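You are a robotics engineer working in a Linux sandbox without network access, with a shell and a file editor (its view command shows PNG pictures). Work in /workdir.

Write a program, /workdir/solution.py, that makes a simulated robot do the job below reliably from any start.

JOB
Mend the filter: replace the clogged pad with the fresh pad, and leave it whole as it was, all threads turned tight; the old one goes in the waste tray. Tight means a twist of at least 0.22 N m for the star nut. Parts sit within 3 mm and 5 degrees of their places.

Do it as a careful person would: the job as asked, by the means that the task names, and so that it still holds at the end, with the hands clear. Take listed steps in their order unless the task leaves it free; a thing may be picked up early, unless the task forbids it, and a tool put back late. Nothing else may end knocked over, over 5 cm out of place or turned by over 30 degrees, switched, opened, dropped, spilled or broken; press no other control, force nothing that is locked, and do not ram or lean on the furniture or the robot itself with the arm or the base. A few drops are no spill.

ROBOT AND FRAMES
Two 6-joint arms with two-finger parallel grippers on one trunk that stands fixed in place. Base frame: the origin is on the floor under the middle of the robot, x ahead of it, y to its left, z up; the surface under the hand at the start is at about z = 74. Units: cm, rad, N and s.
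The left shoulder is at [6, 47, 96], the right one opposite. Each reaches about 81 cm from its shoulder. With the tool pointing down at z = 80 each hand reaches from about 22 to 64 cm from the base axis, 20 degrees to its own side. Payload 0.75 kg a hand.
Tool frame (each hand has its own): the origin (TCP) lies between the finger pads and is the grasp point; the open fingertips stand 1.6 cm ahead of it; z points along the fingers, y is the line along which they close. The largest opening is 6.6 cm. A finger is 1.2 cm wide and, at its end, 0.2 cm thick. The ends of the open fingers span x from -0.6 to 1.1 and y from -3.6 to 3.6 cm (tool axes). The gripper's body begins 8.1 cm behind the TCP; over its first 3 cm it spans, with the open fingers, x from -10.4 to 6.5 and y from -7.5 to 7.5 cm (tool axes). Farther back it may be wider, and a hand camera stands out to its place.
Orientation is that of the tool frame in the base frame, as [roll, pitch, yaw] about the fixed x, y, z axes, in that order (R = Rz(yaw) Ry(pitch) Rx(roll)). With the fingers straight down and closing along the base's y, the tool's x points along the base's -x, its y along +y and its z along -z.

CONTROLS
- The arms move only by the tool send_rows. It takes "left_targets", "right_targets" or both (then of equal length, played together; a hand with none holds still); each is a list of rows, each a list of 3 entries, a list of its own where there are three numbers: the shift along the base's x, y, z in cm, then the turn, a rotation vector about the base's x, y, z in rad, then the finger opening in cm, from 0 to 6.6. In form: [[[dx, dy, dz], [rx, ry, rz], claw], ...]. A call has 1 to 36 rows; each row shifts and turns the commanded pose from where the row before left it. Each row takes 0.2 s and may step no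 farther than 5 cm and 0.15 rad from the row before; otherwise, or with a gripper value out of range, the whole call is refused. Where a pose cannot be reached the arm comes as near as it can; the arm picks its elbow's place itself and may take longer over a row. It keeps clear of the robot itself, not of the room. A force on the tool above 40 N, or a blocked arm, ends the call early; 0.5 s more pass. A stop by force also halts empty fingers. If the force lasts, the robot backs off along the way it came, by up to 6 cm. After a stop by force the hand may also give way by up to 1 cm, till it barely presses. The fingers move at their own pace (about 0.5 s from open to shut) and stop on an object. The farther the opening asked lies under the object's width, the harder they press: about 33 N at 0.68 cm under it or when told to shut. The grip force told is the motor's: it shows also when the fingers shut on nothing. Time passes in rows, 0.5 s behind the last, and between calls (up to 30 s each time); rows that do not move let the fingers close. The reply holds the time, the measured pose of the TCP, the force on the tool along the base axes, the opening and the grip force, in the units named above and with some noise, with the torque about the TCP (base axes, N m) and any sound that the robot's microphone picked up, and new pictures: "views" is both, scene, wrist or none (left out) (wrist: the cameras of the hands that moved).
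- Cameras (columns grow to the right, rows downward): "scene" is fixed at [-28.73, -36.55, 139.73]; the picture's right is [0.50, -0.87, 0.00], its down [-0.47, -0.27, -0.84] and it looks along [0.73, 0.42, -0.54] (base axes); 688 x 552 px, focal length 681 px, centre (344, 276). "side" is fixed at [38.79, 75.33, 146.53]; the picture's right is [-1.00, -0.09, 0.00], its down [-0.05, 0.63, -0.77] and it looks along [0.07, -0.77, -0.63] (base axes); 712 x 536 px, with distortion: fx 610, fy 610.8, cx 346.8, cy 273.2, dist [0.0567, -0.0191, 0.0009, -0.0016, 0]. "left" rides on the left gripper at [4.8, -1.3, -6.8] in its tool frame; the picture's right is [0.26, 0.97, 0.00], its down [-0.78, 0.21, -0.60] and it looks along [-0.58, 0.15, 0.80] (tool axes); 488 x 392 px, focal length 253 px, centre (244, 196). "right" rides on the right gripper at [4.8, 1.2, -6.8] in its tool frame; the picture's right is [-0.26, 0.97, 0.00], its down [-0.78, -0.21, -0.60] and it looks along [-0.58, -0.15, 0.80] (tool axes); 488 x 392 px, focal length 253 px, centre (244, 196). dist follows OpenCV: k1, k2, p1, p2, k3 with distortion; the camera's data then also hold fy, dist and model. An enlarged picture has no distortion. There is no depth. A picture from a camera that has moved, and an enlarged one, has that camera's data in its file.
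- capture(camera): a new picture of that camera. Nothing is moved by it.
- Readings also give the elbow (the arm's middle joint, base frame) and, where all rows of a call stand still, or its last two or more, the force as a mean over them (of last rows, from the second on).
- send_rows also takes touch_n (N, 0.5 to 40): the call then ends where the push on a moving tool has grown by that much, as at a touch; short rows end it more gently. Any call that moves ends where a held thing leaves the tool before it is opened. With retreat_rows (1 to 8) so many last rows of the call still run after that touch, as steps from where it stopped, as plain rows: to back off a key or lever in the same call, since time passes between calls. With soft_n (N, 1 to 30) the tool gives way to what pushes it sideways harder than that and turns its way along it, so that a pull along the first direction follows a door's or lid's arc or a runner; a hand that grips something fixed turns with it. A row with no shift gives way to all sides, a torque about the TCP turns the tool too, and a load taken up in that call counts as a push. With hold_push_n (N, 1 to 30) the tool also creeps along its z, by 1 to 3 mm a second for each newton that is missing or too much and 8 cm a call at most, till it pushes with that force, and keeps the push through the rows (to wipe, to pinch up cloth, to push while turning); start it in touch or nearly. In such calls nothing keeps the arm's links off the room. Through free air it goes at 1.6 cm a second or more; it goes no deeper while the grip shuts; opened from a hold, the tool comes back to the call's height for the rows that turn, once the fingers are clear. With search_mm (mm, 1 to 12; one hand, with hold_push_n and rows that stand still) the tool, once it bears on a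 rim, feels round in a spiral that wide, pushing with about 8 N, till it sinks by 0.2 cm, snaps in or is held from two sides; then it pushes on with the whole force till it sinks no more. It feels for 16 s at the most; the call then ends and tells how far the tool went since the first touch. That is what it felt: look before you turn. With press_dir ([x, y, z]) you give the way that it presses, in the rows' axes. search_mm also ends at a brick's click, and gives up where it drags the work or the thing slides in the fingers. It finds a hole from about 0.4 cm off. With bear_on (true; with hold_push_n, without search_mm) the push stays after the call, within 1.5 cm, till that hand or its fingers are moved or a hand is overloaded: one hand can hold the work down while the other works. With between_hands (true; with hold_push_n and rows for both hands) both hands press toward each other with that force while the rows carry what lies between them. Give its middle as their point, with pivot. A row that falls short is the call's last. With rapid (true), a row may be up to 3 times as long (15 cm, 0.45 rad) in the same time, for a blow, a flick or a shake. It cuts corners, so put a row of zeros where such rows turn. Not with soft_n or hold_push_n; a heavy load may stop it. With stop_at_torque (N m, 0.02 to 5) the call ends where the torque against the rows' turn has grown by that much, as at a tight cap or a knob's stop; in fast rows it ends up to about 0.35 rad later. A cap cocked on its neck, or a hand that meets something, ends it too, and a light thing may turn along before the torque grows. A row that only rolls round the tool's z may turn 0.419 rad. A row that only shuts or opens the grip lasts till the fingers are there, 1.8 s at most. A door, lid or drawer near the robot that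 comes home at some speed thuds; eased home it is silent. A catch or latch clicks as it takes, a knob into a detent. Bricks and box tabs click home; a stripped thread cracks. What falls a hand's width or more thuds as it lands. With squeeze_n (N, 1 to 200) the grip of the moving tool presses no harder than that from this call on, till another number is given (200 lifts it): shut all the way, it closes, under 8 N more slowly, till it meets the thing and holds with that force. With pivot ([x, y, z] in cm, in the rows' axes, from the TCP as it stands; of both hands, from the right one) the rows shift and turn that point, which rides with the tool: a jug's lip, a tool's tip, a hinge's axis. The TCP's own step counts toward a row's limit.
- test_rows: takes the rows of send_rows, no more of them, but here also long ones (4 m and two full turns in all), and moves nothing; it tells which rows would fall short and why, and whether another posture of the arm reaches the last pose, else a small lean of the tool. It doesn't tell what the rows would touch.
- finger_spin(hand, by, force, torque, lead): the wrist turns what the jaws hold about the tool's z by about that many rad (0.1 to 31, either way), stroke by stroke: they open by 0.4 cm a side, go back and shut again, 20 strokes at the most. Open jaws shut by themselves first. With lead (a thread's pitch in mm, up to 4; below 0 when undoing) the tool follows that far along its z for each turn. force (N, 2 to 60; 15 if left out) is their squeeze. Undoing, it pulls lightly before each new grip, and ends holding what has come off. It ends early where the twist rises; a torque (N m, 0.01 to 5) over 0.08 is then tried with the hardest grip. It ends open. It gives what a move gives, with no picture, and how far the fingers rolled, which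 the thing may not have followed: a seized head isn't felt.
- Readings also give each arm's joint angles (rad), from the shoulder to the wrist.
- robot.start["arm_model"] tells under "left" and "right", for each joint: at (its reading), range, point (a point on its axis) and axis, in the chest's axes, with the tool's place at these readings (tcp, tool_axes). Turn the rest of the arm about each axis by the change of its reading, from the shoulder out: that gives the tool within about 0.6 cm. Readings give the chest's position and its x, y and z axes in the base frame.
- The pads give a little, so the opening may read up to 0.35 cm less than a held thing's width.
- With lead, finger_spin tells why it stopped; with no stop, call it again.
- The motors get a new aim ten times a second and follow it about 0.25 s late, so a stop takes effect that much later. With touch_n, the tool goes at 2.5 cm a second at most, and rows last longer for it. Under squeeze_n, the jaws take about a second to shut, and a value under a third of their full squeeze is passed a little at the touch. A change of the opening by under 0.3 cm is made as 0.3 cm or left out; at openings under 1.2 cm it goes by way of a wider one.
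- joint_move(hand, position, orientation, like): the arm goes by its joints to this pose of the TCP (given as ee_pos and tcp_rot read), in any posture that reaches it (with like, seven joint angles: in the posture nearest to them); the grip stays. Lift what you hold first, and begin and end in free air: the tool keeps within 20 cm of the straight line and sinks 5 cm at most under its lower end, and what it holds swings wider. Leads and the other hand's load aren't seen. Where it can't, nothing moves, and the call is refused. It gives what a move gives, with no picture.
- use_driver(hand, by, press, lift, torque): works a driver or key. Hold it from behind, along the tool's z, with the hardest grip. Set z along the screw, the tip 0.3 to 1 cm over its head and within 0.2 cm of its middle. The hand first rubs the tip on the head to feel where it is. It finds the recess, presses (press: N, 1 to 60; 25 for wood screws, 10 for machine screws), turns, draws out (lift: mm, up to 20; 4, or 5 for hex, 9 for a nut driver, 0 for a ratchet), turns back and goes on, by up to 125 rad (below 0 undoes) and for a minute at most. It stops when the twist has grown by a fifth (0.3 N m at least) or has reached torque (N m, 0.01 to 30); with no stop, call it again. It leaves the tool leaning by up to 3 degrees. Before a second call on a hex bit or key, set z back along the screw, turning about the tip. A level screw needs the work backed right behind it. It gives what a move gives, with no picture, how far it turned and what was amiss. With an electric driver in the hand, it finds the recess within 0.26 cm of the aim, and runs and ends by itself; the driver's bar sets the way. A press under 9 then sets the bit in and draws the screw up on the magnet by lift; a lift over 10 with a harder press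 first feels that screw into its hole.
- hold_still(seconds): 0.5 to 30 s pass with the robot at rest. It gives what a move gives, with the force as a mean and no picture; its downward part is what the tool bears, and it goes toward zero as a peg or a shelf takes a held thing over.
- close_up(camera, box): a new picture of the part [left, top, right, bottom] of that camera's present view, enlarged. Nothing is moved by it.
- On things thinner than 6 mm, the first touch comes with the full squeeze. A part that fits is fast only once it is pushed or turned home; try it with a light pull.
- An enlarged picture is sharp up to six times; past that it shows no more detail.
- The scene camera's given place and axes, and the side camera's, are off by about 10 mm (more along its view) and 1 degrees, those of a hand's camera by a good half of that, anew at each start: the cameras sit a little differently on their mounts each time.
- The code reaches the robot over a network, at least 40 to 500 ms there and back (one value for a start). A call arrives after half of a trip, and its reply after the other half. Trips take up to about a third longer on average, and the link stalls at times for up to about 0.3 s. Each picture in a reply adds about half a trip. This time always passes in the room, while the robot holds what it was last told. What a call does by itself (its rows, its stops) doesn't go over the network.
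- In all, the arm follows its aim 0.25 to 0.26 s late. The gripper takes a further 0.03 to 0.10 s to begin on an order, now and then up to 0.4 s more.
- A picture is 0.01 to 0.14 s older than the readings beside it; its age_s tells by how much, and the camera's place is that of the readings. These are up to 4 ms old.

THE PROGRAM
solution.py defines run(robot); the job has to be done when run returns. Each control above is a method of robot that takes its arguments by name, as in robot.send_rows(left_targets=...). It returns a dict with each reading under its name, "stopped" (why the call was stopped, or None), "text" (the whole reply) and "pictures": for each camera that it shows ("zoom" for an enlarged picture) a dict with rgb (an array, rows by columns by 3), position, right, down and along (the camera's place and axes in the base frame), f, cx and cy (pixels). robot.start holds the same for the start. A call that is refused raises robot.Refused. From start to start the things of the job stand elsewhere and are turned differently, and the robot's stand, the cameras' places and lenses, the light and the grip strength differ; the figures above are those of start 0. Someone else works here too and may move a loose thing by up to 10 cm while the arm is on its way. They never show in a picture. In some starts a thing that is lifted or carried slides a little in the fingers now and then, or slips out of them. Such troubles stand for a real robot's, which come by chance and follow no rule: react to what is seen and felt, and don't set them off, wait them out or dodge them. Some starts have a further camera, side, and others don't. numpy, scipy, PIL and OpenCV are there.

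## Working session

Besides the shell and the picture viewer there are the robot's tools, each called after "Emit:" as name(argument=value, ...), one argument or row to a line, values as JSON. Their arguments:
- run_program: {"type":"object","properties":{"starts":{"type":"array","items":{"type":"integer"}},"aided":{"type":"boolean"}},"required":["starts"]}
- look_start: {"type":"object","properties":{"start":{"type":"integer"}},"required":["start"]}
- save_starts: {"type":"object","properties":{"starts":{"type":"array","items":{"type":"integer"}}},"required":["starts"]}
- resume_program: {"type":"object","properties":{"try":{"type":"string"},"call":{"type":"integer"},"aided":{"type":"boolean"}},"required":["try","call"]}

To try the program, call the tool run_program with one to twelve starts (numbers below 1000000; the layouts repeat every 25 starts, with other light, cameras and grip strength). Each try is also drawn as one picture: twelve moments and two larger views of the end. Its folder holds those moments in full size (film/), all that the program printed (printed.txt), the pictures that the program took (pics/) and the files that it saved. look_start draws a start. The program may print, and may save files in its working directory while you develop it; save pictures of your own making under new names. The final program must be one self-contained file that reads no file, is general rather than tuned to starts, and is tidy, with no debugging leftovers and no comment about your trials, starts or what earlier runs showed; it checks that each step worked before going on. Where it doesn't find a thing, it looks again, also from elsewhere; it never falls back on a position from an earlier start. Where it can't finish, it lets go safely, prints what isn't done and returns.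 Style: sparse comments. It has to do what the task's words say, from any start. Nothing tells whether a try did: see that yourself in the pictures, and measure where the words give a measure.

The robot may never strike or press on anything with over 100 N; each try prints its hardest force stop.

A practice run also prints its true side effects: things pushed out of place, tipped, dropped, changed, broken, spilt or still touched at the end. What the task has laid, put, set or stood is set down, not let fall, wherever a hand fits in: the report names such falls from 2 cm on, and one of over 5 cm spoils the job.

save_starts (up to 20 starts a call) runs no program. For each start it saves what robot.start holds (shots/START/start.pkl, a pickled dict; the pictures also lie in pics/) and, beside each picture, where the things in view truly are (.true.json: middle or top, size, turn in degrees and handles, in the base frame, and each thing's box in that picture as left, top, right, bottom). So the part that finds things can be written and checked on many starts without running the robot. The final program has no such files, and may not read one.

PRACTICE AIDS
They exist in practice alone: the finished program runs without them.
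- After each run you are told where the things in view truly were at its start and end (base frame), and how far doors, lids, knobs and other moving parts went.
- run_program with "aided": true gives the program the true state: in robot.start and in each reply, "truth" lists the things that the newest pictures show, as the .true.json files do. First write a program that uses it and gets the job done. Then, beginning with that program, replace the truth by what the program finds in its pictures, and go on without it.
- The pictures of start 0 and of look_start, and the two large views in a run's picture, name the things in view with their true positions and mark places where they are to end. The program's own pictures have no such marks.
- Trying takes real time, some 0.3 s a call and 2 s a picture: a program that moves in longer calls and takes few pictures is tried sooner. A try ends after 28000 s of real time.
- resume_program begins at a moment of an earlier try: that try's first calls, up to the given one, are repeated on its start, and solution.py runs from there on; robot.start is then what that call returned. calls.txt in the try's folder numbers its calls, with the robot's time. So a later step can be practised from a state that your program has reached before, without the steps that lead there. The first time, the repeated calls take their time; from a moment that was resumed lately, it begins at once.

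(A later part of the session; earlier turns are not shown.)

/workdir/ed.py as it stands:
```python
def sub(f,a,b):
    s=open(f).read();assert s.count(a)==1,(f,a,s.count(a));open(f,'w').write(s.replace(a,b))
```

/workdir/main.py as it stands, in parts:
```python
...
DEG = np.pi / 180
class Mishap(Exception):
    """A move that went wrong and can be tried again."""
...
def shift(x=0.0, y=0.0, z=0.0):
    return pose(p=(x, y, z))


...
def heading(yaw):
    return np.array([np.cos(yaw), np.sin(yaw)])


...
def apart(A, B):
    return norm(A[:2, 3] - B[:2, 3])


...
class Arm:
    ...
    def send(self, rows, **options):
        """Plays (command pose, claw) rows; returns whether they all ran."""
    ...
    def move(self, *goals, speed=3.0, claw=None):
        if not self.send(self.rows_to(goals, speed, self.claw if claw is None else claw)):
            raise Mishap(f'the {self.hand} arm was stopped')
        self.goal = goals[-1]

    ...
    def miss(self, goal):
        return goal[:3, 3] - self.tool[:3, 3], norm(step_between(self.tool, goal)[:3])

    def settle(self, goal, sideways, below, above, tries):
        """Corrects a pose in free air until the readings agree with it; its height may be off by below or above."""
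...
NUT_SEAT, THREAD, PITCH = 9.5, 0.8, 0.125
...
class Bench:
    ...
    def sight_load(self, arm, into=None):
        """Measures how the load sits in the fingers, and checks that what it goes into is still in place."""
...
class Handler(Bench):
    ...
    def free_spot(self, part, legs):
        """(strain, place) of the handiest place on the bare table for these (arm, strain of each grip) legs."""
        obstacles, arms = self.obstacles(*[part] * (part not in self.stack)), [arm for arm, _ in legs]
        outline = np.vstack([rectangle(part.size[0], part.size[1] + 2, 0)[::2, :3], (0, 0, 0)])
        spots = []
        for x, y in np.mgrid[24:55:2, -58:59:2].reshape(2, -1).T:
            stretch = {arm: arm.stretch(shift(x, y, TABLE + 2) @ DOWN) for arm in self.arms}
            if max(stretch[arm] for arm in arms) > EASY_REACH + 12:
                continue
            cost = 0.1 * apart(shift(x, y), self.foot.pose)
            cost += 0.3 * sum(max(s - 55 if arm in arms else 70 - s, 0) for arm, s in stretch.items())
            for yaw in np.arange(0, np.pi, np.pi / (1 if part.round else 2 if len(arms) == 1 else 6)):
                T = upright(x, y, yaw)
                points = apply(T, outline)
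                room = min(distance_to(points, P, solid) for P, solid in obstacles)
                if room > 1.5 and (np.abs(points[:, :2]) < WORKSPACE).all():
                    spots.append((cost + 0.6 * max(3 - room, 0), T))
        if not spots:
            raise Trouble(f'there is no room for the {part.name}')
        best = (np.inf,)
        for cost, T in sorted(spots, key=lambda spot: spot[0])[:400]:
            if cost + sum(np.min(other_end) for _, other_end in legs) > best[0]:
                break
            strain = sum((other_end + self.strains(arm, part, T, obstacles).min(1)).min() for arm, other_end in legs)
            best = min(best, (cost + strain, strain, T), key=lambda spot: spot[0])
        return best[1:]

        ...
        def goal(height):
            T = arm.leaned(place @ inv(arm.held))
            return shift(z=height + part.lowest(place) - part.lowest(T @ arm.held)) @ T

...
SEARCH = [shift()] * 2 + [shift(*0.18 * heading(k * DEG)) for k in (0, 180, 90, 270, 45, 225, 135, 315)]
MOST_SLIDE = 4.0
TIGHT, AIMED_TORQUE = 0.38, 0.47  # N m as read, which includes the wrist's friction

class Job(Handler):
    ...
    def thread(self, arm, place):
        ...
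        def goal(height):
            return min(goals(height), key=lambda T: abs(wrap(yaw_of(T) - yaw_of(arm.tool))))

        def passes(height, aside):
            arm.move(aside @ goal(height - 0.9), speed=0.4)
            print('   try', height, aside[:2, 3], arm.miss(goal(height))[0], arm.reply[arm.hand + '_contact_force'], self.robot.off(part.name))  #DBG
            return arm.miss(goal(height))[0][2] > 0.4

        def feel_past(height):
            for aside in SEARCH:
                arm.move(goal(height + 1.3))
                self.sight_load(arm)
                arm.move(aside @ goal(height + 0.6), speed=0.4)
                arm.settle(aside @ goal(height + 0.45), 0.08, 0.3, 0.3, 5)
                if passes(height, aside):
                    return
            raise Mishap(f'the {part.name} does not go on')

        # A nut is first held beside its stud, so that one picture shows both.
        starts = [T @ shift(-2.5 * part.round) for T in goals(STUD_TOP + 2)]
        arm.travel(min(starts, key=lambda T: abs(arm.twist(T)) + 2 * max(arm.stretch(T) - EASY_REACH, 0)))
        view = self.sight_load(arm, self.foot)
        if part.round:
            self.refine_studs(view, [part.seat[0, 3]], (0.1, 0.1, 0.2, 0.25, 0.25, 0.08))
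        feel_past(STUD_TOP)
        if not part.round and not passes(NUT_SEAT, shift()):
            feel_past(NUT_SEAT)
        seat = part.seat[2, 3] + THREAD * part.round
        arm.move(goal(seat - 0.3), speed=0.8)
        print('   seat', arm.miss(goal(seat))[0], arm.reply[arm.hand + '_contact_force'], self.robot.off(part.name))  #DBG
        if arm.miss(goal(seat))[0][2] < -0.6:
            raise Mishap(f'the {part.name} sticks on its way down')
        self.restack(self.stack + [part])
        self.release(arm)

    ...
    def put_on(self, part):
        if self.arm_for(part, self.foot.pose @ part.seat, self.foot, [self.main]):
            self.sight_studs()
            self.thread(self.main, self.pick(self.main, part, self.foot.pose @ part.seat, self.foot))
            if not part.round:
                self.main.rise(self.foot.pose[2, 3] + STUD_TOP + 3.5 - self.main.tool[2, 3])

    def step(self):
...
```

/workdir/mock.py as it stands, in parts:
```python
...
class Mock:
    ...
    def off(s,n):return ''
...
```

```bash
cd /workdir && cat p4_parts.py p5_bench.py
```

```text
# ---------------------------------------------------------------- parts

LENGTH = 12.4
STUDS, STUD_TOP = (-4.8, 4.8), 11.5
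NUT_SEAT, THREAD, PITCH = 9.5, 0.8, 0.125
PEDESTAL = box(LENGTH, 5.0, 1.0, 3.5)
KNOB = ((0.8, 1.58, 0), (0.97, 1.72, 0.07), (2.02, 1.72, 0.07), (2.2, 1.58, 0))
HUB = ((0, 0.9, 0), (0.8, 0.9, 0))
KNOB_MIDDLE = 1.5
BARB = ((2.0, 0.42, 0), (3.45, 0.42, 0), (3.6, 0.35, 0))
STEEL, GREY, BLACK = (-1.1, 1.0, 0, 0), (-0.9, -0.05, -0.03, 0.03), (-2.0, -0.6, -0.02, 0.02)
RED, GREEN, BLUE = (-1.6, 0, 0.8, -0.05), (-1.3, 0, -0.55, -0.37), (-1.3, 0, -0.38, 0.5)
YELLOW, PURPLE = (-1.1, 0.1, 0.15, -0.95), (-1.5, -0.2, 0.33, 0.2)


@dataclass(eq=False)
class Part:
    """Its tint is the least and most brightness, red over green and blue over green.

    Its grips are (awkwardness, tool pose in the part's frame) pairs.
    """
    name: str
    size: tuple
    tint: tuple
    shape: Shape
    seat: np.ndarray = None
    grips: list = None
    pose: np.ndarray = None

    @property
    def solid(self):
        return box(*self.size[:2], 0, self.size[2])

    @property
    def round(self):
        return self.size[0] == self.size[1]

    @property
    def hull(self):
        return np.vstack(self.shape.bodies) if self.round else corners(self.solid)

    def lowest(self, T):
        return apply(T, self.hull)[:, 2].min()

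    def allows(self, tints, slack=0.12):
        low, high, *colour = self.tint
        return ((low < tints[..., 0]) & (tints[..., 0] < high)
                & (norm(tints[..., 1:] - colour) < slack + 0.5 * norm(colour)))

    def patches(self, view):
        """Places on the table where a picture has the part's colour, if that is a strong one."""
        if self.tint is None or self.round:
            return []
        mask = cv2.morphologyEx(view.clear * self.allows(view.tint, -0.03), cv2.MORPH_OPEN, np.ones((2, 2)))
        found = []
        for outline in cv2.findContours(mask, cv2.RETR_EXTERNAL, cv2.CHAIN_APPROX_SIMPLE)[0]:
            points = np.float32([view.on_plane(pixel, TABLE + self.size[2])[:2] for pixel in outline[:, 0]])
            middle, sides, angle = cv2.minAreaRect(points)
            if 3 < cv2.contourArea(points) < 120:
                found.append((np.prod(sides), upright(*middle, (angle + 90 * np.argmax(sides)) * DEG)))
        return distinct(found, 5)

    def matches(self, view, T, if_hidden=True):
        """Whether the picture has the part's colour at T."""
        if self.round:
            points = ring(0, KNOB_MIDDLE, 1.1)[:, :3]
        else:
            points = np.array([(x, y, 1) for x in (-0.46, -0.34, 0.34, 0.46) for y in (-0.3, -0.17, 0.17, 0.3)])
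            points *= self.size
        tints = view.tints(apply(T, points))
        return self.tint is None or (self.allows(np.median(tints, 0)) if len(tints) > 2 else if_hidden)

    def fit(self, views, guess, spread, trials=120):
        """The best fit near guess; it has no quality if the colour is wrong."""
        if self.round:
            spread = (spread[0], spread[0], 7, spread[3], spread[3], spread[5])
        found = max((fit(views, self.shape, guess @ spin(z=phase * DEG), spread, trials)
                     for phase in ((0, 20, -20) if self.round else (0,))), key=lambda f: f.quality)
        return found if np.mean([self.matches(view, found.pose) for view in views]) > 0.5 else Fit(guess, found.share)

    def turns(self):
        """The turns that leave it looking the same."""
        count = 6 if self.round else 2
        return [spin(z=2 * np.pi * k / count) for k in range(count)]

    def turned_like(self, T, model):
        return min((T @ R for R in self.turns()), key=lambda P: abs(wrap(yaw_of(P) - yaw_of(model))))


class Tray(Part):
    def matches(self, view, T, if_hidden=True):
        """Unlike print on paper, the tray has nothing in it that is as bright as the table."""
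        inside = np.vstack([rectangle(*self.size)[:, :3] * (k, k - 0.08, 1) for k in (0.88, 0.7, 0.4)])
        bright = view.tints(apply(T, inside))[:, 0] > self.tint[1]
        return bright.sum() <= 0.05 * len(bright) and super().matches(view, T, if_hidden)


def fingertips(x, z, lean=0.0):
    """The tool's pose with the fingertips at this point."""
    return shift(x, 0, z) @ spin(y=lean) @ DOWN @ shift(-FINGER_X, 0, -TIP)


def plate(name, width, thickness, height, tint, window=False, barb=False):
    solid = box(LENGTH, width, 0, thickness)
    shape = Shape([box_edges(solid)] + [ring(x, thickness, 0.53, 12) for x in STUDS], [solid])
    if window:
        shape.edges.append(rectangle(7.4, 4.0, thickness))
    if barb:
        shape.bodies.append(lathe(BARB, n=12))
    holds = [(x, lean) for x in (1.8, 3.6) for lean in (0, 0.15, 0.3, 0.45, -0.15)] + [(-3.6, -0.15), (-3.6, -0.4)]
    tips = 0.2 * thickness + 0.12 * (width < 5.5)  # a narrow plate lies on a wider one
    grips = [(0.15 * abs(x) + abs(lean) + (x < 0), fingertips(x, tips + 0.5 * abs(lean), lean)) for x, lean in holds]
    return Part(name, (LENGTH, width, thickness), tint, shape, shift(z=height), grips)


def star_nut(x):
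    solids = [box(*size, 0.8, 2.2) for size in ((3.1, 1.4), (2.4, 2.4), (1.4, 3.1))] + [box(1.25, 1.25, 0, 0.9)]
    shape = Shape([ring(0, z, 0.44, 20) for z in (0, 2.2)] + [ring(0, 0, 0.9)], solids, [lathe(KNOB, n=36), lathe(HUB)])
    grips = [(0, fingertips(0, 0.9)), (1, spin(z=30 * DEG) @ fingertips(0, 0.9)), (4, fingertips(0, 1.0, -0.5))]
    return Part('star nut', (3.6, 3.6, 2.2), RED, shape, shift(x, 0, NUT_SEAT), grips)


def waste_tray():
    rims = [line(np.multiply(a, (side, side, 1)), np.multiply(b, (side, side, 1)))
            for side in (-1, 1) for wall in (0, 0.3)
            for a, b in (((-8, 5.5 - wall, 2.8), (8, 5.5 - wall, 2.8)), ((9 - wall, -4.5, 2.8), (9 - wall, 4.5, 2.8)))]
    return Tray('waste tray', (18, 11, 2.8), GREY, Shape(rims))


def stud_shape(low, solids, studs=STUDS):
    return Shape([ring(x, STUD_TOP, 0.32, 16) for x in studs], solids,
                 [lathe(((low, 0.4, 0), (STUD_TOP - 0.08, 0.4, 0)), x, 16) for x in studs])


def filter_shape(stack):
    """The foot with these parts on it."""
    solids = [box(20, 12, 0, 1.0), PEDESTAL] + [apply(part.seat, part.solid) for part in stack if not part.round]
    shape = stud_shape(solids[-1][1, 2], solids)
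    shape.edges += [box_edges(solid) for solid in solids]
    for nut in (part for part in stack if part.round):
        shape.edges.append(ring(nut.seat[0, 3], NUT_SEAT + 2.2, 0.44))
        solids.append(apply(nut.seat, box(3.2, 3.2, 0.5, 2.19)))
    return shape


def distance_to(points, T, solid):
    local = apply(inv(T), points)
    return norm(local - np.clip(local, *solid)).min()


# ---------------------------------------------------------------- seeing

GOOD_FIT, FAIR_FIT = 0.63, 0.45
EASY_REACH = 58.5
TILTS = ([spin(x=angle * DEG) for angle in (-30, -15, 15, 30)]
         + [spin(y=angle * DEG) for angle in (-40, -24, -12, 12, 24, 40)])
SLIDES = [spin(y=angle * DEG) @ shift(x, 0, z) for angle in (-25, 0, 25) for x in (-2.5, 0, 2.5) for z in (0, 1)]
NUT_RESTS = [spin(), spin(y=np.pi)] + [spin(z=yaw * DEG) @ spin(y=tilt * DEG)
                                       for tilt in (47, 90) for yaw in range(0, 360, 30)]


class Bench:
    """What is known of the things on the table, and the looking that keeps it true."""

    def __init__(self, robot):
        self.robot = robot
        self.arms = [Arm(robot, 'left'), Arm(robot, 'right')]
        self.clogged = plate('clogged pad', 5.8, 0.9, 3.5, PURPLE)
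        self.fresh = plate('fresh pad', 5.8, 0.9, 3.5, GREEN, window=True)
        self.plates = [plate('collector plate', 5.0, 1.4, 4.4, BLACK),
                       plate('feed plate', 5.8, 1.4, 5.8, BLUE),
                       plate('coarse pad', 5.0, 0.9, 7.2, YELLOW, window=True),
                       plate('head plate', 5.8, 1.4, 8.1, STEEL, barb=True)]
        self.nuts = [star_nut(x) for x in STUDS]
        self.wanted = [self.fresh, *self.plates, *self.nuts]
        self.foot, self.tray = Part('filter', (20, 12, 1.0), None, None), waste_tray()
        self.things = [self.foot, self.tray, self.clogged, *self.wanted]
        self.lost, self.tight, self.main = [self.foot, self.fresh, self.tray], [], None
        self.restack([self.clogged, *self.plates, *self.nuts])

    def restack(self, stack):
        self.stack = sorted(stack, key=lambda part: (part.seat[2, 3], part.seat[0, 3]))
        self.tight = [nut for nut in self.tight if nut in stack]
        self.foot.shape = filter_shape(self.stack)

    def unstack(self, part):
        self.restack([other for other in self.stack if other is not part])

    def lose(self, part):
        """Marks a part as to be looked for, and returns the mishap to raise."""
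        self.lost = [part] + [other for other in self.lost if other is not part]
        return Mishap(f'the {part.name} is not where it should be')

    def lying(self):
        """The things at known places, without those on the studs."""
        return [thing for thing in self.things if thing not in self.stack + self.lost + [arm.load for arm in self.arms]]

    def off_seat(self, part):
        return (inv(self.foot.pose @ part.seat) @ part.pose)[:3, 3]

    def nearest(self, T):
        return min(self.arms, key=lambda arm: norm(arm.shoulder - T[:3, 3]) - 4 * (arm is self.main))

    def nut_stretch(self, arm):
        return max(arm.stretch(self.foot.pose @ nut.seat @ shift(z=4.5) @ DOWN) for nut in self.nuts)

    def use(self, arm):
        """Sends the other arm out of the way."""
        for other in self.arms:
            rest = other.over((28, 0.9 * other.shoulder[1], CRUISE + 8))
            if other is not arm and apart(other.tool, rest) > 3:
                other.travel(rest)

    def look_at(self, arm, point, height, twist=0.0):
        self.use(arm)
        goal = arm.over(point + UP * height, twist) @ shift(0.36 * (height + 6.8) - 4.8)
        try:
            arm.travel(arm.leaned(goal, EASY_REACH, point), claw=OPEN)
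        except Mishap:
            if arm.reply['stopped']:
                raise
            arm.reset_command()
        return arm.look()

    def rest(self, part, T):
        part.pose = levelled(T, STUD_TOP if part is self.foot else part.size[2]) if tilt_of(T) < 3 * DEG else T

    def sight(self, view, part, spread):
        """Refines a resting part's pose from a picture."""
        found = part.fit([view], part.pose, spread)
        if found.quality < FAIR_FIT:
            wide = part.fit([view], part.pose, np.multiply(spread, 2.5), 400)
            if wide.quality > FAIR_FIT + 0.1:
                found = wide
            elif found.quality < FAIR_FIT - 0.07 or apart(found.pose, wide.pose) > 0.2:
                raise self.lose(part)
        self.rest(part, found.pose)

    def sight_load(self, arm, into=None):
        """Measures how the load sits in the fingers, and checks that what it goes into is still in place."""
        part, view = arm.load, arm.look()
        found = part.fit([view], view.tool @ arm.held, (1.5, 3, 1.5, 0.25, 0.1, 0.2))
        for enough, slides in ((GOOD_FIT, [shift()]), (FAIR_FIT + 0.1, SLIDES)):
            if found.quality < enough:
                wide = max((part.fit([view], view.tool @ slide @ arm.held, (6, 12, 3, 1.0, 0.15, 0.6), 400)
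                            for slide in slides), key=lambda f: f.quality)
                found = wide if wide.quality > found.quality + 0.03 else found
        if found.quality < FAIR_FIT - 0.05:
            raise Mishap(f'the {part.name} does not sit in the fingers as it should')
        arm.held = inv(view.tool) @ found.pose
        view.cover(apply(found.pose, part.hull))
        if into:
            found = fit([view], into.shape, into.pose, (0.5, 0.5, 2, 0.4, 0.4, 0.2))
            if found.share > 0.1 and found.quality < FAIR_FIT - 0.15:
                raise self.lose(into)
        return view

    def refine_studs(self, view, studs, spread):
        found = fit([view], stud_shape(NUT_SEAT, self.foot.shape.solids, studs), self.foot.pose, spread)
        if found.quality > FAIR_FIT - 0.1:
            self.rest(self.foot, found.pose)

    def sight_studs(self):
        """Measures the studs from where the hand holds a plate over them, and checks the topmost plate."""
        arm = self.main
        self.use(arm)
        tool = min((self.foot.pose @ R @ shift(1.5, 0, STUD_TOP + 3.5) @ DOWN for R in self.foot.turns()),
                   key=lambda T: abs(arm.twist(T)))
        arm.travel(arm.leaned(tool, EASY_REACH + 1), claw=OPEN)
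        view = arm.look()
        self.sight(view, self.foot, (0.5, 0.5, 2, 0.4, 0.4, 0.2))
        if not any(part.round for part in self.stack):
            self.refine_studs(view, STUDS, (0.2, 0.2, 0.7, 0.1, 0.1, 0.08))
            for part in self.stack[-1:]:
                part.pose = self.foot.pose @ part.seat
                self.sight(view, part, (1, 1, 1, 0.15, 0.15, 0.3))
                if abs(self.off_seat(part)[2]) > 0.4:
                    raise self.lose(part)

    def other_nuts(self, part):
        return [self.foot.pose @ nut.seat if nut in self.stack else nut.pose
                for nut in self.nuts if nut is not part and nut not in self.lost]

    def may_lie(self, part, T):
        """Whether T is on the table, and not inside the filter, whose steel looks much like other things."""
        if not (10 < T[0, 3] < 67 and abs(T[1, 3]) < 66):
            return False
        if part is self.foot or part.round:
            return True
        core = np.vstack([rectangle(*np.multiply(part.size[:2], k), min(part.size[2], 1.2) * 0.6) for k in (0.3, 0.7)])
        return all(distance_to(apply(T, core[:, :3]), self.foot.pose, solid - [[0, 0, 0], [0, 0, 0.15]]) > 0
                   for solid in self.foot.shape.solids)

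    def guesses(self, view, part, centre, span):
        """Poses at which a picture may show the part flat on the table, the likeliest first."""
        if part.round:
            others = [view.on_plane(view.pixels(apply(T, UP * KNOB_MIDDLE)), TABLE + KNOB_MIDDLE)
                      for T in self.other_nuts(part)]
            found = [upright(*spot[:2], 0) for spot in red_spots(view, TABLE + KNOB_MIDDLE, 3.6)
                     if all(norm(spot - other) > 2.5 for other in others)]
        else:
            tops = distinct(rectangles(view, *part.size[:2], (*centre, TABLE + part.size[2]), span), 30)
            found = [T for T in (shift(z=-part.size[2]) @ top for top in tops) if part.matches(view, T, False)]
        if part is self.foot:
            spots = red_spots(view, TABLE + NUT_SEAT + KNOB_MIDDLE, 3.6)
            found[:0] = [upright(*(a + b)[:2] / 2, np.arctan2(*(a - b)[1::-1]))
                         for a, b in combinations(spots, 2) if 8.3 < norm(a - b) < 11]
        return [T for T in found if self.may_lie(part, T)]

    def fallen_guesses(self, views, part, centre):
        """Lists of poses at which a fallen part may lie, the likelier ones first."""
        if part.round:
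            for body in sorted(red_bodies(views, 3.6), key=lambda T: norm(T[:2, 3] - centre)):
                if all(norm(body[:3, 3] - apply(T, UP * KNOB_MIDDLE)) > 2 for T in self.other_nuts(part)):
                    yield [body @ rest @ shift(z=-KNOB_MIDDLE) for rest in NUT_RESTS]
            return
        if norm(self.foot.pose[:2, 3] - centre) < 8:
            yield [self.foot.pose @ T for T in (part.seat, shift(z=NUT_SEAT), shift(z=STUD_TOP),
                                                *(shift(z=STUD_TOP - 1) @ spin(y=k * DEG) for k in (-12, 12)))]
        for tilts in ([spin()], TILTS):
            peaks = [(score, top @ shift(z=-part.size[2])) for view in views for tilt in tilts
                     for z in np.arange(-12 * np.sin(tilt_of(tilt)), 13, 1.5) + TABLE + part.size[2]
                     for score, top in rectangles(view, *part.size[:2], (*centre, z), 40, tilt)]
            peaks = [(score, T) for score, T in peaks
                     if -0.8 < part.lowest(T) - TABLE < (STUD_TOP + 1 if apart(T, self.foot.pose) < 6 else 3)]
            yield [T for T in distinct(peaks, 80)
                   if sum(part.matches(view, T) for view in views) > 1 and self.may_lie(part, T)][:14]

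    def best_fit(self, views, part, guesses, spread, trials=200):
        fits = [part.fit(views, T if part.pose is None else part.turned_like(T, part.pose), spread, trials)
                for T in guesses]
        least = FAIR_FIT + (0.05 if len(views) == 1 else -0.03)
        return max((f for f in fits if f.quality > least and f.share > 0.4 and self.may_lie(part, f.pose)),
                   key=lambda f: f.support, default=Fit())

    def spot(self, arm, part, place, again=True):
        """Looks for a part on and around a place; returns whether it is there."""
        twist = 1.6 * np.sign(arm.bearing(place)) * (place[0, 3] < STAND[1, 0] + 7)
        view = self.look_at(arm, apply(place, (0, 0, 7 if part is self.foot else 0)), 17, twist)
        spread = (1.5, 1.5, 3, 0.5, 0.5, 0.3) if arm.calibrated else (3, 3, 5, 0.8, 0.8, 1)
        found = near = part.fit([view], place, spread, 200)
        if near.quality < GOOD_FIT or part in self.lost or not arm.calibrated:
            found = self.best_fit([view], part, [place] + self.guesses(view, part, place[:2, 3], 52)[:6], spread)
            unmoved = part.pose is not None and apart(near.pose, part.pose) < 0.7 and arm.calibrated
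            if unmoved and near.quality > max(FAIR_FIT - 0.05, found.quality - 0.08):
                found = near
        if found.pose is None:
            return False
        self.rest(part, found.pose)
        if again and apart(place, found.pose) > 4:
            return self.spot(arm, part, part.pose, False)
        if not arm.calibrated and part is not self.tray:
            return self.calibrate(arm, part)
        return True

    def survey(self, arm, part, place, again=True):
        """Looks from three sides for a part that may have fallen; returns whether it is there."""
        self.prepare(arm)
        centre, found = place[:2, 3], Fit()
        point = np.r_[centre, TABLE + (7 if apart(place, self.foot.pose) < 8 else 1)]
        views = [self.look_at(arm, point, 17, twist) for twist in (0, 1.6, -1.6)]
        for guesses in self.fallen_guesses(views, part, centre):
            found = max(found, self.best_fit(views, part, guesses, (6, 6, 5, 0.6, 0.6, 0.7)), key=lambda f: f.support)
            if found.quality > GOOD_FIT:
                break
        if found.pose is None:
            return False
        self.rest(part, found.pose)
        if again and apart(place, found.pose) > 6:
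            return self.survey(arm, part, part.pose, False)
        off = self.off_seat(part)
        if norm(off[:2]) < 0.6 and abs(off[2]) < 0.4 + THREAD * part.round and tilt_of(part.pose) < 10 * DEG:
            self.restack(self.stack + [part])
        return True

    def overviews(self, part):
        """Pictures of the whole table, each with the middle and the span of what it shows."""
        self.use(None)
        yield View(self.robot.capture(camera='scene')['pictures']['scene']), (42, 0), 110
        last = (35, -12) if part.pose is None else part.pose[:2, 3]
        points = [(x, y) for x in (24, 44) for y in (-52, -36, -20, -6, 6, 20, 36, 52)]
        for x, y in sorted(points, key=lambda point: norm(np.subtract(point, last))):
            twist = np.sign(y) * (1.6 if x < 30 else -0.6)
            yield self.look_at(self.nearest(shift(y=y)), np.array([x, y, TABLE]), 28, twist), (x, y), 80

    def likely_places(self, part):
        if part.pose is not None:
            yield upright(*part.pose[:2, 3], yaw_of(part.pose))
        for view, centre, span in self.overviews(part):
            yield from [T for T in part.patches(view) if self.may_lie(part, T)][:1]
            yield from self.guesses(view, part, centre, span)[:2]

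    def find(self, part):
        fallen = part.seat is not None and part.pose is not None
        if fallen and apart(part.pose, self.foot.pose) < 15:
            self.unstack(part)
            self.locate(self.main, self.foot)
        search = self.survey if fallen else self.spot
        if not any(search(self.nearest(place), part, place) for place in self.likely_places(part)):
            raise Trouble(f'the {part.name} is nowhere to be seen')
        self.lost.remove(part)
        self.main = self.main or min(self.arms, key=self.nut_stretch)

    def locate(self, arm, part):
        """Takes a fresh look at a part, with the arm that is to handle it."""
        if part in self.stack:
            self.locate(arm, self.foot)
            part.pose = self.foot.pose @ part.seat
            return
        if part.round or part is self.tray or self.is_astray(part):
            self.prepare(arm)
        if not self.spot(arm, part, part.pose):
            raise self.lose(part)

    def is_astray(self, part):
        return tilt_of(part.pose) > 10 * DEG or part.lowest(part.pose) > TABLE + 0.7

    def prepare(self, arm):
        """Calibrates an arm on the nearest flat thing, unless that has been done."""
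        if not arm.calibrated:
            flat = [thing for thing in self.lying() if not (thing.round or thing is self.tray or self.is_astray(thing))]
            self.locate(arm, min(flat + [self.foot], key=lambda thing: norm(thing.pose[:3, 3] - arm.shoulder)))

    def calibrate(self, arm, part):
        """Calibrates an arm on six views of a part; returns whether they agree."""
        arm.sightings, arm.finger_marks, misfits = [], [], []
        top = STUD_TOP if part is self.foot else part.size[2]
        for twist, height in ((0, 17), (1.5, 18), (-1.5, 18), (-0.6, 11), (0.7, 11), (2.6, 12)):
            view = self.look_at(arm, apply(part.pose, (0, 0, top - 2)), height, twist)
            spread = (2, 2, 3, 0.8, 0.8, 0.6) if len(arm.sightings) < 3 else (1, 1, 1, 0.4, 0.4, 0.3)
            found = part.fit([view], part.pose, spread, 400)
            if not arm.finger_marks:
                arm.mark_fingers()
            if found.quality > FAIR_FIT:
                arm.note(view, found)
                part.pose, misfits = arm.calibrate(part.pose)
        print('   cal', arm.offsets / DEG, arm.mount_error, misfits, len(arm.finger_marks))  #DBG
        arm.calibrated = np.sum(np.less(misfits, 4)) >= 4
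        if not arm.calibrated:
            arm.offsets, arm.mount_error = np.zeros(6), np.zeros(6)
        return arm.calibrated
```

```bash
cd /workdir && cat p2_vis.py; cat solution.py | tail -60; cat devsol.py; cat final.sh build.sh
```

```text
# ---------------------------------------------------------------- shapes

def box(length, width, low, high, x=0.0, y=0.0):
    return np.array([[x - length / 2, y - width / 2, low], [x + length / 2, y + width / 2, high]])


def corners(b):
    return np.array([[x, y, z] for x in b[:, 0] for y in b[:, 1] for z in b[:, 2]])


def line(a, b, step=0.5):
    a, b = np.array(a, float), np.array(b, float)
    n = max(int(norm(b - a) / step), 1)
    return np.c_[a + np.outer((np.arange(n) + 0.5) / n, b - a), np.tile((b - a) / norm(b - a), (n, 1))]


def loop(points, step=0.5):
    return np.vstack([line(a, b, step) for a, b in zip(points, np.roll(points, -1, 0))])


def rectangle(length, width, z):
    return loop(np.array([[1, 1, 1], [-1, 1, 1], [-1, -1, 1], [1, -1, 1]]) * [length / 2, width / 2, z])


def box_edges(b):
    c = corners(b)
    return np.vstack([line(c[i], c[i + k]) for k in (1, 2, 4) for i in range(8) if not i & k])


def ring(x, z, radius, n=16):
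    c, s = heading(np.arange(n) * 2 * np.pi / n)
    return np.c_[x + radius * c, radius * s, z + 0 * c, -s, c, 0 * c]


def lathe(profile, x=0.0, n=24):
    """Points on an upright body of (height, radius, depth of six lobes) rings."""
    angles = np.arange(n) * 2 * np.pi / n
    return np.vstack([np.c_[(heading(angles) * (radius + lobes * np.cos(6 * angles))).T + (x, 0), [z] * n]
                      for z, radius, lobes in profile])


def silhouette(points, eye):
    rays = points - eye
    along, *across = np.linalg.svd(rays.mean(0)[None])[2]
    flat = rays @ np.transpose(across) / (rays @ along)[:, None]
    return loop(points[cv2.convexHull(flat.astype(np.float32) * 1000, returnPoints=False)[:, 0]], 0.3)


@dataclass
class Shape:
    """Edge points with their directions, boxes that hide them, and convex bodies that show as outlines."""
    edges: list
    solids: list = field(default_factory=list)
    bodies: list = field(default_factory=list)

    def seen_from(self, eye):
        edges = self.edges + [silhouette(body, eye) for body in self.bodies]
        edges = np.vstack(edges)
        points = edges[:, :3]
        rays = eye - points + 1e-9
        free = np.ones(len(points), bool)
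        for b in self.solids:
            t0, t1 = (b[0] + 0.02 - points) / rays, (b[1] - 0.02 - points) / rays
            enter, leave = np.minimum(t0, t1).max(1), np.maximum(t0, t1).min(1)
            free &= ~((enter < leave) & (leave > 0) & (enter < 1))
        return points[free], edges[free, 3:]


# ---------------------------------------------------------------- pictures

class View:
    """A picture, the pose of its camera and a mask of the pixels that show the room."""

    def __init__(self, picture, camera=None):
        self.rgb = picture['rgb']
        self.f, self.centre = picture['f'], np.array([picture['cx'], picture['cy']]) - 0.5
        axes = np.array([picture['right'], picture['down'], picture['along']]).T
        self.camera = pose(Rotation.from_matrix(axes).as_matrix(), picture['position']) if camera is None else camera
        self.log = cv2.GaussianBlur(np.log(self.rgb.astype(np.float32) + 20), (0, 0), 0.7)
        self.clear = np.zeros(self.rgb.shape[:2], np.uint8)
        self.clear[2:-2, 2:-2] = 1

    def pixels(self, points):
        p = apply(inv(self.camera), points)
        return self.f * p[..., :2] / np.maximum(p[..., 2:], 0.3) + self.centre

    def on_plane(self, pixel, z):
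        ray = self.camera[:3, :3] @ np.r_[(pixel - self.centre) / self.f, 1]
        return self.camera[:3, 3] + ray * (z - self.camera[2, 3]) / min(ray[2], -1e-3)

    def cover(self, points, margin=3):
        hull = cv2.convexHull(np.clip(self.pixels(points), -2e4, 2e4).astype(np.int32))
        cv2.fillConvexPoly(self.clear, hull, 0)
        cv2.polylines(self.clear, [hull], True, 0, 2 * margin)

    def sample(self, image, pixels):
        flat = pixels.astype(np.float32).reshape(len(pixels), -1, 2)
        return cv2.remap(image, flat, None, cv2.INTER_LINEAR).reshape(*pixels.shape[:-1], -1)

    def shows(self, pixels):
        return self.sample(self.clear, pixels)[..., 0] > 0

    @cached_property
    def tint(self):
        """Each pixel's brightness, red over green and blue over green, all against the table's."""
        greys = self.log[::4, ::4].reshape(-1, 3)
        greys = greys[np.ptp(greys, axis=1) < max(0.28, np.percentile(np.ptp(greys, axis=1), 40))]
        greys = greys[np.argsort(greys.sum(1))]
        r, g, b = cv2.split(self.log - np.median(greys[len(greys) * 11 // 20:len(greys) * 9 // 10], 0))
        return cv2.merge([(r + g + b) / 3, r - g, b - g])

    def tints(self, points):
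        pixels = self.pixels(points)
        return self.sample(self.tint, pixels)[self.shows(pixels)]


@dataclass
class Fit:
    """Of the edges, a share lies in view; quality is how well those match, support grows with their length."""
    pose: np.ndarray = None
    share: float = 0.0
    quality: float = 0.0
    support: float = 0.0
    information: np.ndarray = None


def edge_peaks(view, shape, T, spread):
    """Edges in the picture across each visible model edge, and how a step of T moves the model edge."""
    points, along = shape.seen_from(apply(inv(T), view.camera[:3, 3]))
    pixels = view.pixels(apply(T, points))
    keep = view.shows(pixels)
    if keep.sum() < 12:
        return None
    points, along, pixels = points[keep], along[keep], pixels[keep]
    tangent = view.pixels(apply(T, points + 0.01 * along)) - pixels
    tangent /= norm(tangent)[:, None] + 1e-12
    normal = tangent[:, ::-1] * (1, -1)
    J = np.stack([((view.pixels(apply(nudge(T, s), points)) - pixels) * normal).sum(1) / 1e-4
                  for s in np.eye(6) * 1e-4], 1)
    reach = int(np.clip(3 * norm(J * spread).max(), 4, 70))
    offsets = np.arange(-reach - 0.5, reach + 0.6, 0.5)
    across = pixels[:, None] + offsets[None, :, None] * normal[:, None]
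    profile = np.mean([view.sample(view.log, across + k * tangent[:, None]) for k in (-2, 0, 2)], 0)
    slope = norm(profile[:, 2:] - profile[:, :-2]) * view.shows(across[:, 1:-1])
    before, here, after = slope[:, :-2], slope[:, 1:-1], slope[:, 2:]
    strength = (here > before) * (here >= after) * (before * after > 0) * here ** 2 / (here ** 2 + 0.04 ** 2)
    place = offsets[2:-2] + 0.25 * (before - after) / np.minimum(before - 2 * here + after, -1e-6)
    best = np.argsort(-strength, 1)[:, :8]
    weight = 1 / np.exp(-(norm(pixels[:, None] - pixels) / 4) ** 2).sum(1)
    return J, np.take_along_axis(place, best, 1), np.take_along_axis(strength, best, 1), weight, [keep.mean()]


def settle_edges(peaks, steps, widths, home, spread):
    """Pulls each trial step onto the nearest edges; returns the best, its quality and its information."""
    J, place, strength, weight, _ = peaks
    prior = np.diag(1 / spread ** 2)
    for width in widths:
        miss = place[None] - (steps @ J.T)[..., None]
        pull = strength / (1 + (miss / width) ** 2) ** 2
        nearest = pull.argmax(2)[..., None]
        miss, pull = (np.take_along_axis(a, nearest, 2)[..., 0] for a in (miss, pull))
        weighted = J.T * (pull * weight)[:, None] * (0.8 / width ** 2)
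        information = weighted @ J
        gradient = weighted @ miss[..., None] + ((home - steps) @ prior)[..., None]
        steps = steps + np.linalg.solve(information + prior, gradient)[..., 0]
    best = np.argmax(0.4 * pull @ weight - 0.5 * (((steps - home) / spread) ** 2).sum(1))
    return steps[best], pull[best] @ weight / weight.sum(), information[best]


def fit(views, shape, guess, spread, trials=120):
    """The pose near guess whose edges match the pictures; spread is (degrees x3, cm x3) in the part's axes."""
    spread = np.array(spread, float) * [DEG, DEG, DEG, 1, 1, 1]
    rng = np.random.default_rng(0)
    T = guess
    for scale, count, widths in ((1, trials, (8, 6, 4, 3, 2, 2, 1.5)), (0.3, trials // 3, (3, 2, 2, 1.5, 1.5)),
                                 (0, 1, (1.5, 1.2, 1.2, 1.2))):
        peaks = filter(None, (edge_peaks(view, shape, T, spread * scale) for view in views))
        peaks = [np.concatenate(column) for column in zip(*peaks)]
        if not peaks:
            return Fit(guess)
        steps = rng.normal(size=(count, 6)) * spread * scale
        steps[0] = 0
        step, quality, information = settle_edges(peaks, steps, widths, step_between(T, guess), spread)
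        T = nudge(T, step)
    weight, shares = peaks[3:]
    return Fit(T, shares.max(), quality, weight.sum() * (quality - 0.3), information)


def rectangles(view, length, width, centre, span, tilt=np.eye(4)):
    """(score, pose) of the rectangles of this size and tilt that the picture's edges suggest round a point."""
    cell = max(0.25, span / 300)
    n, along, across = int(span / cell), round(length / cell / 2), round(width / cell / 2)
    lens = np.array([[view.f, 0, view.centre[0]], [0, view.f, view.centre[1]], [0, 0, 1]])
    peaks = []
    for yaw in np.arange(0, 180, 4) * DEG:
        origin = shift(*centre) @ spin(z=yaw) @ tilt @ shift(-span / 2, -span / 2)
        H = lens @ (inv(view.camera) @ origin)[:3, [0, 1, 3]] * [cell, cell, 1]
        flat, clear = (cv2.warpPerspective(image, H, (n, n), flags=cv2.WARP_INVERSE_MAP | cv2.INTER_LINEAR)
                       for image in (view.log, view.clear))
        clear = cv2.erode(clear, np.ones((3, 3)))
        gx, gy = (cv2.transform(cv2.Sobel(flat, -1, k, 1 - k) ** 2, np.ones((1, 3))) for k in (1, 0))
        lean = (gy - gx) / (gx + gy + 0.05) * clear
        long, short = (cv2.dilate(cv2.blur(sign * lean + np.float32(0.25) * (clear == 0), size), np.ones((2, 2)))
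                       for sign, size in ((1, (2 * along - 1, 1)), (-1, (1, 2 * across - 1))))
        sides = np.array([np.roll(long, k * across, 0) for k in (-1, 1)]
                         + [np.roll(short, k * along, 1) for k in (-1, 1)])
        score = (sides[:2].mean(0) + sides.mean(0) + sides.min(0)) / 3
        for row, column in np.argwhere((score == cv2.dilate(score, np.ones((9, 9)))) & (score > 0.3)):
            if along < min(row, column) and max(row, column) < n - along:
                peaks.append((score[row, column], origin @ shift((column - 0.5) * cell, (row - 0.5) * cell)))
    return peaks


def distinct(peaks, count):
    """The best poses among these (score, pose) pairs, without near repeats."""
    kept = []
    for _, T in sorted(peaks, key=lambda peak: -peak[0])[:3000]:
        if all(norm(T[:3, 3] - K[:3, 3]) > 1.2 or np.abs(np.diag(T[:3, :3].T @ K[:3, :3])).min() < 0.97 for K in kept):
            kept.append(T)
            if len(kept) == count:
                break
    return kept


def red_spots(view, z, width):
    """Middles, at height z, of the red patches that are about this wide there."""
    r, g, b = cv2.split(cv2.GaussianBlur(view.rgb.astype(np.float32), (0, 0), 0.8) + 2)
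    red = (r > 1.7 * g) & (r > 1.7 * b) & (r > 45) & (g < 1.5 * b + 8) & (b < 1.3 * g + 6)
    spots = []
    for outline in cv2.findContours(red.astype(np.uint8), cv2.RETR_EXTERNAL, cv2.CHAIN_APPROX_NONE)[0]:
        middle, radius = cv2.minEnclosingCircle(outline)
        point = view.on_plane(np.array(middle), z)
        if 0.55 < 2 * radius * apply(inv(view.camera), point)[2] / view.f / width < 1.7:
            spots.append(point)
    return spots


def red_bodies(views, width):
    """Points in space where the red patches of two pictures agree."""
    rays = [(view.camera[:3, 3], spot) for view in views for spot in red_spots(view, TABLE + 5, width)]
    found = []
    for (eye, spot), (other_eye, other_spot) in combinations(rays, 2):
        if norm(eye - other_eye) > 3:
            (s, t), *_ = np.linalg.lstsq(np.c_[spot - eye, other_eye - other_spot], other_eye - eye, rcond=None)
            a, b = eye + s * (spot - eye), other_eye + t * (other_spot - other_eye)
            if norm(a - b) < 0.7 and TABLE < a[2] < TABLE + 15:
                found.append((-norm(a - b), shift(*(a + b) / 2)))
    return distinct(found, 5)
import numpy as np
def run(robot):
    u=np.array([.34,.94,0]);v=np.array([.94,-.34,0])
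    def go(d,n,tag):
        r=robot.send_rows(left_targets=[[(np.array(d)/n).tolist(),[0,0,0],0]]*n+[[[0,0,0],[0,0,0],0]]*2)
        p=np.array(r['left_ee_pos']);F=np.array(r['left_contact_force'])
        print(tag,'u %.2f v %.2f z %.2f'%(p@u,p@v,p[2]),'F %.1f %.1f %.1f'%(F@u,F@v,F[2]),r['stopped'])
    go([0,0,0],1,'0')
    for w,t in((u,'+u'),(-u,'-u'),(v,'+v'),(-v,'-v')):
        go(.5*w,3,t);go(.5*w,3,t);go(-w,4,'back')
    print([(x['name'],x['centre']) for x in robot.capture(camera='scene')['truth'] if x['name'][:4] in('filt','coll') and 'centre' in x])
import sys; sys.path.insert(0,'/workdir')
from devjob import *
def run(robot): go(robot,Dev)
cd /workdir; sh build.sh; grep -v '#DBG' main.py > solution.py
cd /workdir; cat p[0-9]_*.py > main.py
```

```bash
cd /workdir && cat > /tmp/e1.py <<'EOF'
from ed import sub
sub('p6_handle.py', """            cost = 0.1 * apart(shift(x, y), self.foot.pose)
""", """            cost = 0.1 * apart(shift(x, y), self.foot.pose) + 0.15 * max(32 - x, 0)
""")
sub('p7_job.py', """MOST_SLIDE = 4.0
""", """WIGGLE = [shift(*size * heading(k * DEG)) for size in (0.35, 0.6) for k in (90, 270, 0, 180)]
MOST_SLIDE = 4.0
""")
sub('p7_job.py', """        def passes(height, aside):
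            arm.move(aside @ goal(height - 0.9), speed=0.4)
            print('   try', height, aside[:2, 3], arm.miss(goal(height))[0], arm.reply[arm.hand + '_contact_force'], self.robot.off(part.name))  #DBG
            return arm.miss(goal(height))[0][2] > 0.4

        def feel_past(height):
            for aside in SEARCH:
                arm.move(goal(height + 1.3))
                self.sight_load(arm)
                arm.move(aside @ goal(height + 0.6), speed=0.4)
                arm.settle(aside @ goal(height + 0.45), 0.08, 0.3, 0.3, 5)
                if passes(height, aside):
                    return
            raise Mishap(f'the {part.name} does not go on')
""", """        def is_past(height):
            print('   try', height, arm.miss(goal(height))[0], arm.reply[arm.hand + '_contact_force'], self.robot.off(part.name))  #DBG
            return arm.miss(goal(height))[0][2] > 0.4

        def feel_past(height):
            for aside in SEARCH:
                arm.move(goal(height + 1.3))
                self.sight_load(arm)
                arm.move(aside @ goal(height + 0.6), speed=0.4)
                arm.settle(aside @ goal(height + 0.45), 0.08, 0.3, 0.3, 5)
                arm.move(aside @ goal(height - 0.9), speed=0.4)
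                if is_past(height):
                    return
            raise Mishap(f'the {part.name} does not go on')

        def wiggle_past(height):
            arm.move(goal(height - 0.9), speed=0.4)
            pressed = arm.command
            for aside in WIGGLE:
                if is_past(height) or not arm.send([(pressed @ aside, 0)] * 4 + [(pressed, 0)] * 2):
                    break
            if not is_past(height):
                raise Mishap(f'the {part.name} catches on the step of a stud')
""")
sub('p7_job.py', """        if not part.round and not passes(NUT_SEAT, shift()):
            feel_past(NUT_SEAT)
""", """        if not part.round:
            wiggle_past(NUT_SEAT)
""")
EOF
python3 /tmp/e1.py 2>&1 || PYTHONPATH=/workdir python3 /tmp/e1.py; sh build.sh; grep -n "wiggle" main.py; cat mock.py | head -80; cat devjob.py
```

```text
1424:        def wiggle_past(height):
1441:            wiggle_past(NUT_SEAT)
import sys,pickle,io,contextlib,traceback,time
import main
from main import *
from truth import truth
from multiprocessing import Pool
np.set_printoptions(precision=1,suppress=True,linewidth=200)
LIM=np.array([[-3.05,3.05],[-1.81,1.22],[.03,3.1],[-3.05,3.05],[-1.83,2.2],[-3.05,3.05]])
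class Mock:
    Refused=OSError
    def __init__(s,k):
        s.start=pickle.load(open(f'shots/{k}/start.pkl','rb'));s.rep=dict(s.start,stopped=None,text='');s.C={};s.width=5.8;s.t=0;s.calls=0;s.n=0;s.pics=0;s.warn=[]
    def joint_move(s,hand,position,orientation,like):
        s.C[hand]=pose(Rotation.from_euler('xyz',orientation).as_matrix(),position);return s.rep
    def send_rows(s,**k):
        h='left' if 'left_targets' in k else 'right';a=s.job.arms[h=='right'];q=a.q;s.calls+=1
        assert 1<=len(k[h+'_targets'])<=36
        for dp,dr,c in k[h+'_targets']:
            roll=norm(np.cross(dr,s.C[h][:3,2]))<1e-3
            assert norm(dp)<=5 and norm(dr)<=(.419 if roll else .15),(dp,dr)
            C=s.C[h];s.C[h]=pose(turn(dr)@C[:3,:3],C[:3,3]+dp);q=a.inverse(s.C[h],q);s.t+=.2
            if (q<LIM[:,0]).any() or (q>LIM[:,1]).any():s.warn.append('limit %s %s'%(h,q))
            if a.stretch(s.C[h])>60.6:s.warn.append('stretch %.1f'%a.stretch(s.C[h]))
        s.t+=.7;q=q-a.bias-FRICTION*a.slack;T=a.forward(q);j=np.zeros(7);j[JOINTS]=q
        s.rep=dict(s.rep,**{h+'_ee_pos':T[:3,3],h+'_tcp_rot':Rotation.from_matrix(T[:3,:3]).as_euler('xyz'),h+'_joint angles':j,h+'_finger_gap':c or s.width-.1,'stopped':None})
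        if 'stop_at_torque' in k:
            s.n+=1
            if s.n%3==0:s.rep['stopped']='torque';s.C[h]=T
        s.rep[h+'_ft_torque']=[0,0,.5]
        return s.rep
    def capture(s,camera):
        s.pics+=1;p=dict(s.start['pictures'][camera])
        if camera!='scene':
            a=s.job.arms[camera=='right'];T=a.read@a.mount;p.update(position=T[:3,3],right=T[:3,0],down=T[:3,1],along=T[:3,2])
        return {'pictures':{camera:p}}
    def test_rows(s,**k):s.tests=getattr(s,'tests',0)+1;return {'text':''}
    def off(s,n):return ''
    def truth(s,*n):return []
Part.matches=Tray.matches=lambda *a:True
main.fit=lambda view,shape,guess,*a:Fit(guess,1,.7,50,np.eye(6)*1e4)
Arm.mark_fingers=lambda s:None
class MJ(Job):
    def guesses(s,view,part,c,span):
        if part.pose is not None:return []
        t=s.t[{'filter':'filter foot'}.get(part.name,part.name)];return [upright(*t['centre'][:2],t['yaw']*DEG)]
    def grasp(s,arm,part):s.robot.width=part.size[1];Job.grasp(s,arm,part)
    def bring_near(s):s.robot.width=5.8;Job.bring_near(s);s.out.append('slide%.1f'%apart(s.origin,s.foot.pose))
    def regrip(s,nut,tw):Job.regrip(s,nut,tw);return 0
    def best_grip(s,arm,part,*a):r=Job.best_grip(s,arm,part,*a);s.last=r[0];return r
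    def pick(s,arm,part,places,into=None):
        r=Job.pick(s,arm,part,places,into);s.out.append('%s:%s%s%s'%(arm.hand[0],part.name[:3],'>%d,%d'%tuple(r[:2,3]) if into is None else '>'+into.name[0],'!%.0f'%s.last if s.last>3 else ''));return r
    def put_aside(s,arm):p=arm.load;Job.put_aside(s,arm);s.out.append('n%s'%p.pose[:3,3].round())
    def recover(s):raise KeyError('mishap')
    def step(s):
        assert len(s.out)<24
        return Job.step(s)
def one(k):
    cv2.setNumThreads(1);r=Mock(k);t0=time.time()
    with contextlib.redirect_stdout(io.StringIO()):
        j=MJ(r);r.job=j;j.t=truth(k);j.out=[]
        if 'waste tray' not in j.t:j.t['waste tray']=dict(centre=[55,-28],yaw=-90)
        try:j.work()
        except Exception:j.out.append(repr(traceback.format_exc()[-130:]))
    return '%d t%d c%d p%d T%d %.0fs '%(k,r.t,r.calls,r.pics,getattr(r,'tests',0),time.time()-t0)+' '.join(o for o in j.out if '>f' not in o or '!' in o)+(' WARN %d %s'%(len(r.warn),r.warn[0]) if r.warn else '')
if __name__=='__main__':
    for r in Pool(2).imap(one,[int(a) for a in sys.argv[1:]] or range(25)):print(r,flush=True)
import main
from main import *
from dev import *
import traceback,sys
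STATE={}
_fit=main.fit
def logged_fit(views,shape,guess,spread,trials=120):
    f=_fit(views,shape,guess,spread,trials);robot=STATE['robot'];fr=sys._getframe(1);names=[];part=None
    while fr and len(names)<2:
        n=fr.f_code.co_name
        if n=='fit':part=fr.f_locals['self']
        elif n[0]!='<' and n not in('w','best_fit'):names.append(n)
        fr=fr.f_back
    tag=names[0]+' '+(part.name if part else '-');view=views[-1]
    d=step_between(guess,f.pose);ok=part is None or part.matches(view,f.pose)
    if len(views)>1 and f.quality<.5:return f
    robot.fits.append((tag,max(i for i,l in enumerate(robot.log) if l[0]=='capture' and l[1]['camera']!='scene'),view.camera,view.tool,np.packbits(view.clear),shape,guess,f.pose,f.quality))
    print('  fit#%d c%d %s q%.2f s%.0f v%.2f'%(len(robot.fits),len(robot.log),tag,f.quality,f.support,f.share),(d[:3]/DEG).round(1),d[3:].round(2),'' if ok else 'TINT',*([f.pose[:3,3].round(1),'tilt %.0f'%(tilt_of(f.pose)/DEG)] if len(views)>1 else []))
    return f
class Dev(Job):
    def recover(s):
        print('   !! c%d'%len(s.robot.log),[r['stopped'] for n,k,r in s.robot.log if n=='send_rows'][-1],[l for n,k,r in s.robot.log[-3:] for l in r['text'].split('\n') if 'ound' in l or 'reach' in l])
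        for x in s.robot.capture(camera='scene').get('truth',[]):
            if 'centre' in x and 'leaf' not in x['name']:print('      ',x['name'],x['centre'],x['yaw'],x['tilt'])
        Job.recover(s)
    def fallen_guesses(s,views,part,centre):
        seen=[[x for x in r.get('truth',[]) if x['name']==part.name] for n,k,r in s.robot.log[-8:] if n=='capture']
        s.robot.surveys.append(dict(call=len(s.robot.log),views=[(v.rgb,v.f,v.centre,v.camera,np.packbits(v.clear)) for v in views],name=part.name,centre=centre,foot=s.foot.pose,stack=[s.things.index(p) for p in s.stack],lost=[s.things.index(p) for p in s.lost],index=s.things.index(part),poses=[p.pose for p in s.things],truth=sum(seen,[])))
        return Job.fallen_guesses(s,views,part,centre)
    def survey(s,arm,part,place,again=True):
        r=Job.survey(s,arm,part,place,again)
        print('   survey#%d ->'%len(s.robot.surveys),r,apply(part.pose,(0,0,part.size[2]/2)).round(1),'tilt %.0f'%(tilt_of(part.pose)/DEG),'stack' if part in s.stack else '',{str((x['centre'],x['tilt'])) for x in s.robot.surveys[-1]['truth']})
        return r
def traced(cls):
    for n in ('pick','lift','put','thread','unscrew','screw_down','calibrate','bring_near','find','sight_studs','recover','discard','turn_up','drag_clear','survey','give_up'):
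        if not hasattr(cls,n):continue
        def w(s,*a,_f=getattr(cls,n),_n=n,**k):
            print(_n,'c%d'%len(s.robot.log),*[getattr(x,'name',getattr(x,'hand',x[:3,3].round(1) if isinstance(x,np.ndarray) and x.ndim==2 else '')) for x in a])
            s.robot.stage(s,_n)
            return _f(s,*a,**k)
        setattr(cls,n,w)
traced(Dev)
def go(robot,cls,slip=(0,0)):
    import io,contextlib
    robot=Proxy(robot,slip);robot.fits=[];robot.surveys=[];out=io.StringIO();STATE['robot']=robot;main.fit=logged_fit;main.Job=cls
    try:
        with contextlib.redirect_stdout(out):
            try: main.run(robot)
            except Exception: print('Crash',traceback.format_exc()[-900:])
    finally:
        main.Job=Job
        open('trace.txt','w').write(out.getvalue())
        print(' | '.join(l.replace('Trying again: the ','').replace(' slipped out of the fingers',' slip')[:45] for l in out.getvalue().split('\n') if l[:1].isupper() or 'Error' in l)[-330:])
        robot.dump();pickle.dump(robot.fits,open('fits.pkl','wb'));pickle.dump(robot.surveys,open('surveys.pkl','wb'))
def seeded(stack,discarded,run):
    class S(Dev):
        def __init__(s,robot):
            st0=pickle.load(open('/workdir/runs/%s/log.pkl'%run,'rb'))[0]
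            robot.start={**st0,**robot.hold_still(seconds=.5),'pictures':{c:robot.capture(camera=c)['pictures'][c] for c in('left','right')}}
            robot.start['truth']=[]
            Dev.__init__(s,robot);T={}
            for x in robot.start.get('truth',[])+sum((robot.capture(camera=c).get('truth',[]) for c in('scene','left','right')),[]):
                if 'centre' in x:T[x['name'],tuple(np.round(x['centre']))if x['name']=='star nut' else 0]=x
            nuts=list(s.nuts);f=T['filter foot',0];s.foot.pose=upright(*f['centre'][:2],f['yaw']*DEG);st=[]
            for (n,_),x in T.items():
                P=upright(*x['centre'][:2],x['yaw']*DEG)
                if n=='star nut':
                    p=min(nuts,key=lambda p:apart(s.foot.pose@p.seat,P));nuts.remove(p)
                    if apart(s.foot.pose@p.seat,P)<.5:st.append(p)
                    elif x['tilt']>5:s.lost.append(p)
                else:p=next((p for p in s.things if p.name==n),None)
                if p:p.pose=P
            s.restack(st+[p for p in s.things if p.name.split()[0] in stack])
            s.lost=[s.foot]+[p for p in s.lost if p.round or p.pose is None];s.discarded=discarded;s.within_reach=True
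            if discarded:
                for p in (s.tray,s.clogged):
                    if p.pose is None:p.pose=upright(57,-20,0)
                s.lost=[p for p in s.lost if p is not s.tray]
        def step(s):
            s.n=getattr(s,'n',0)+1
            return s.n<=STATE['steps'] and Dev.step(s)
    return S
```

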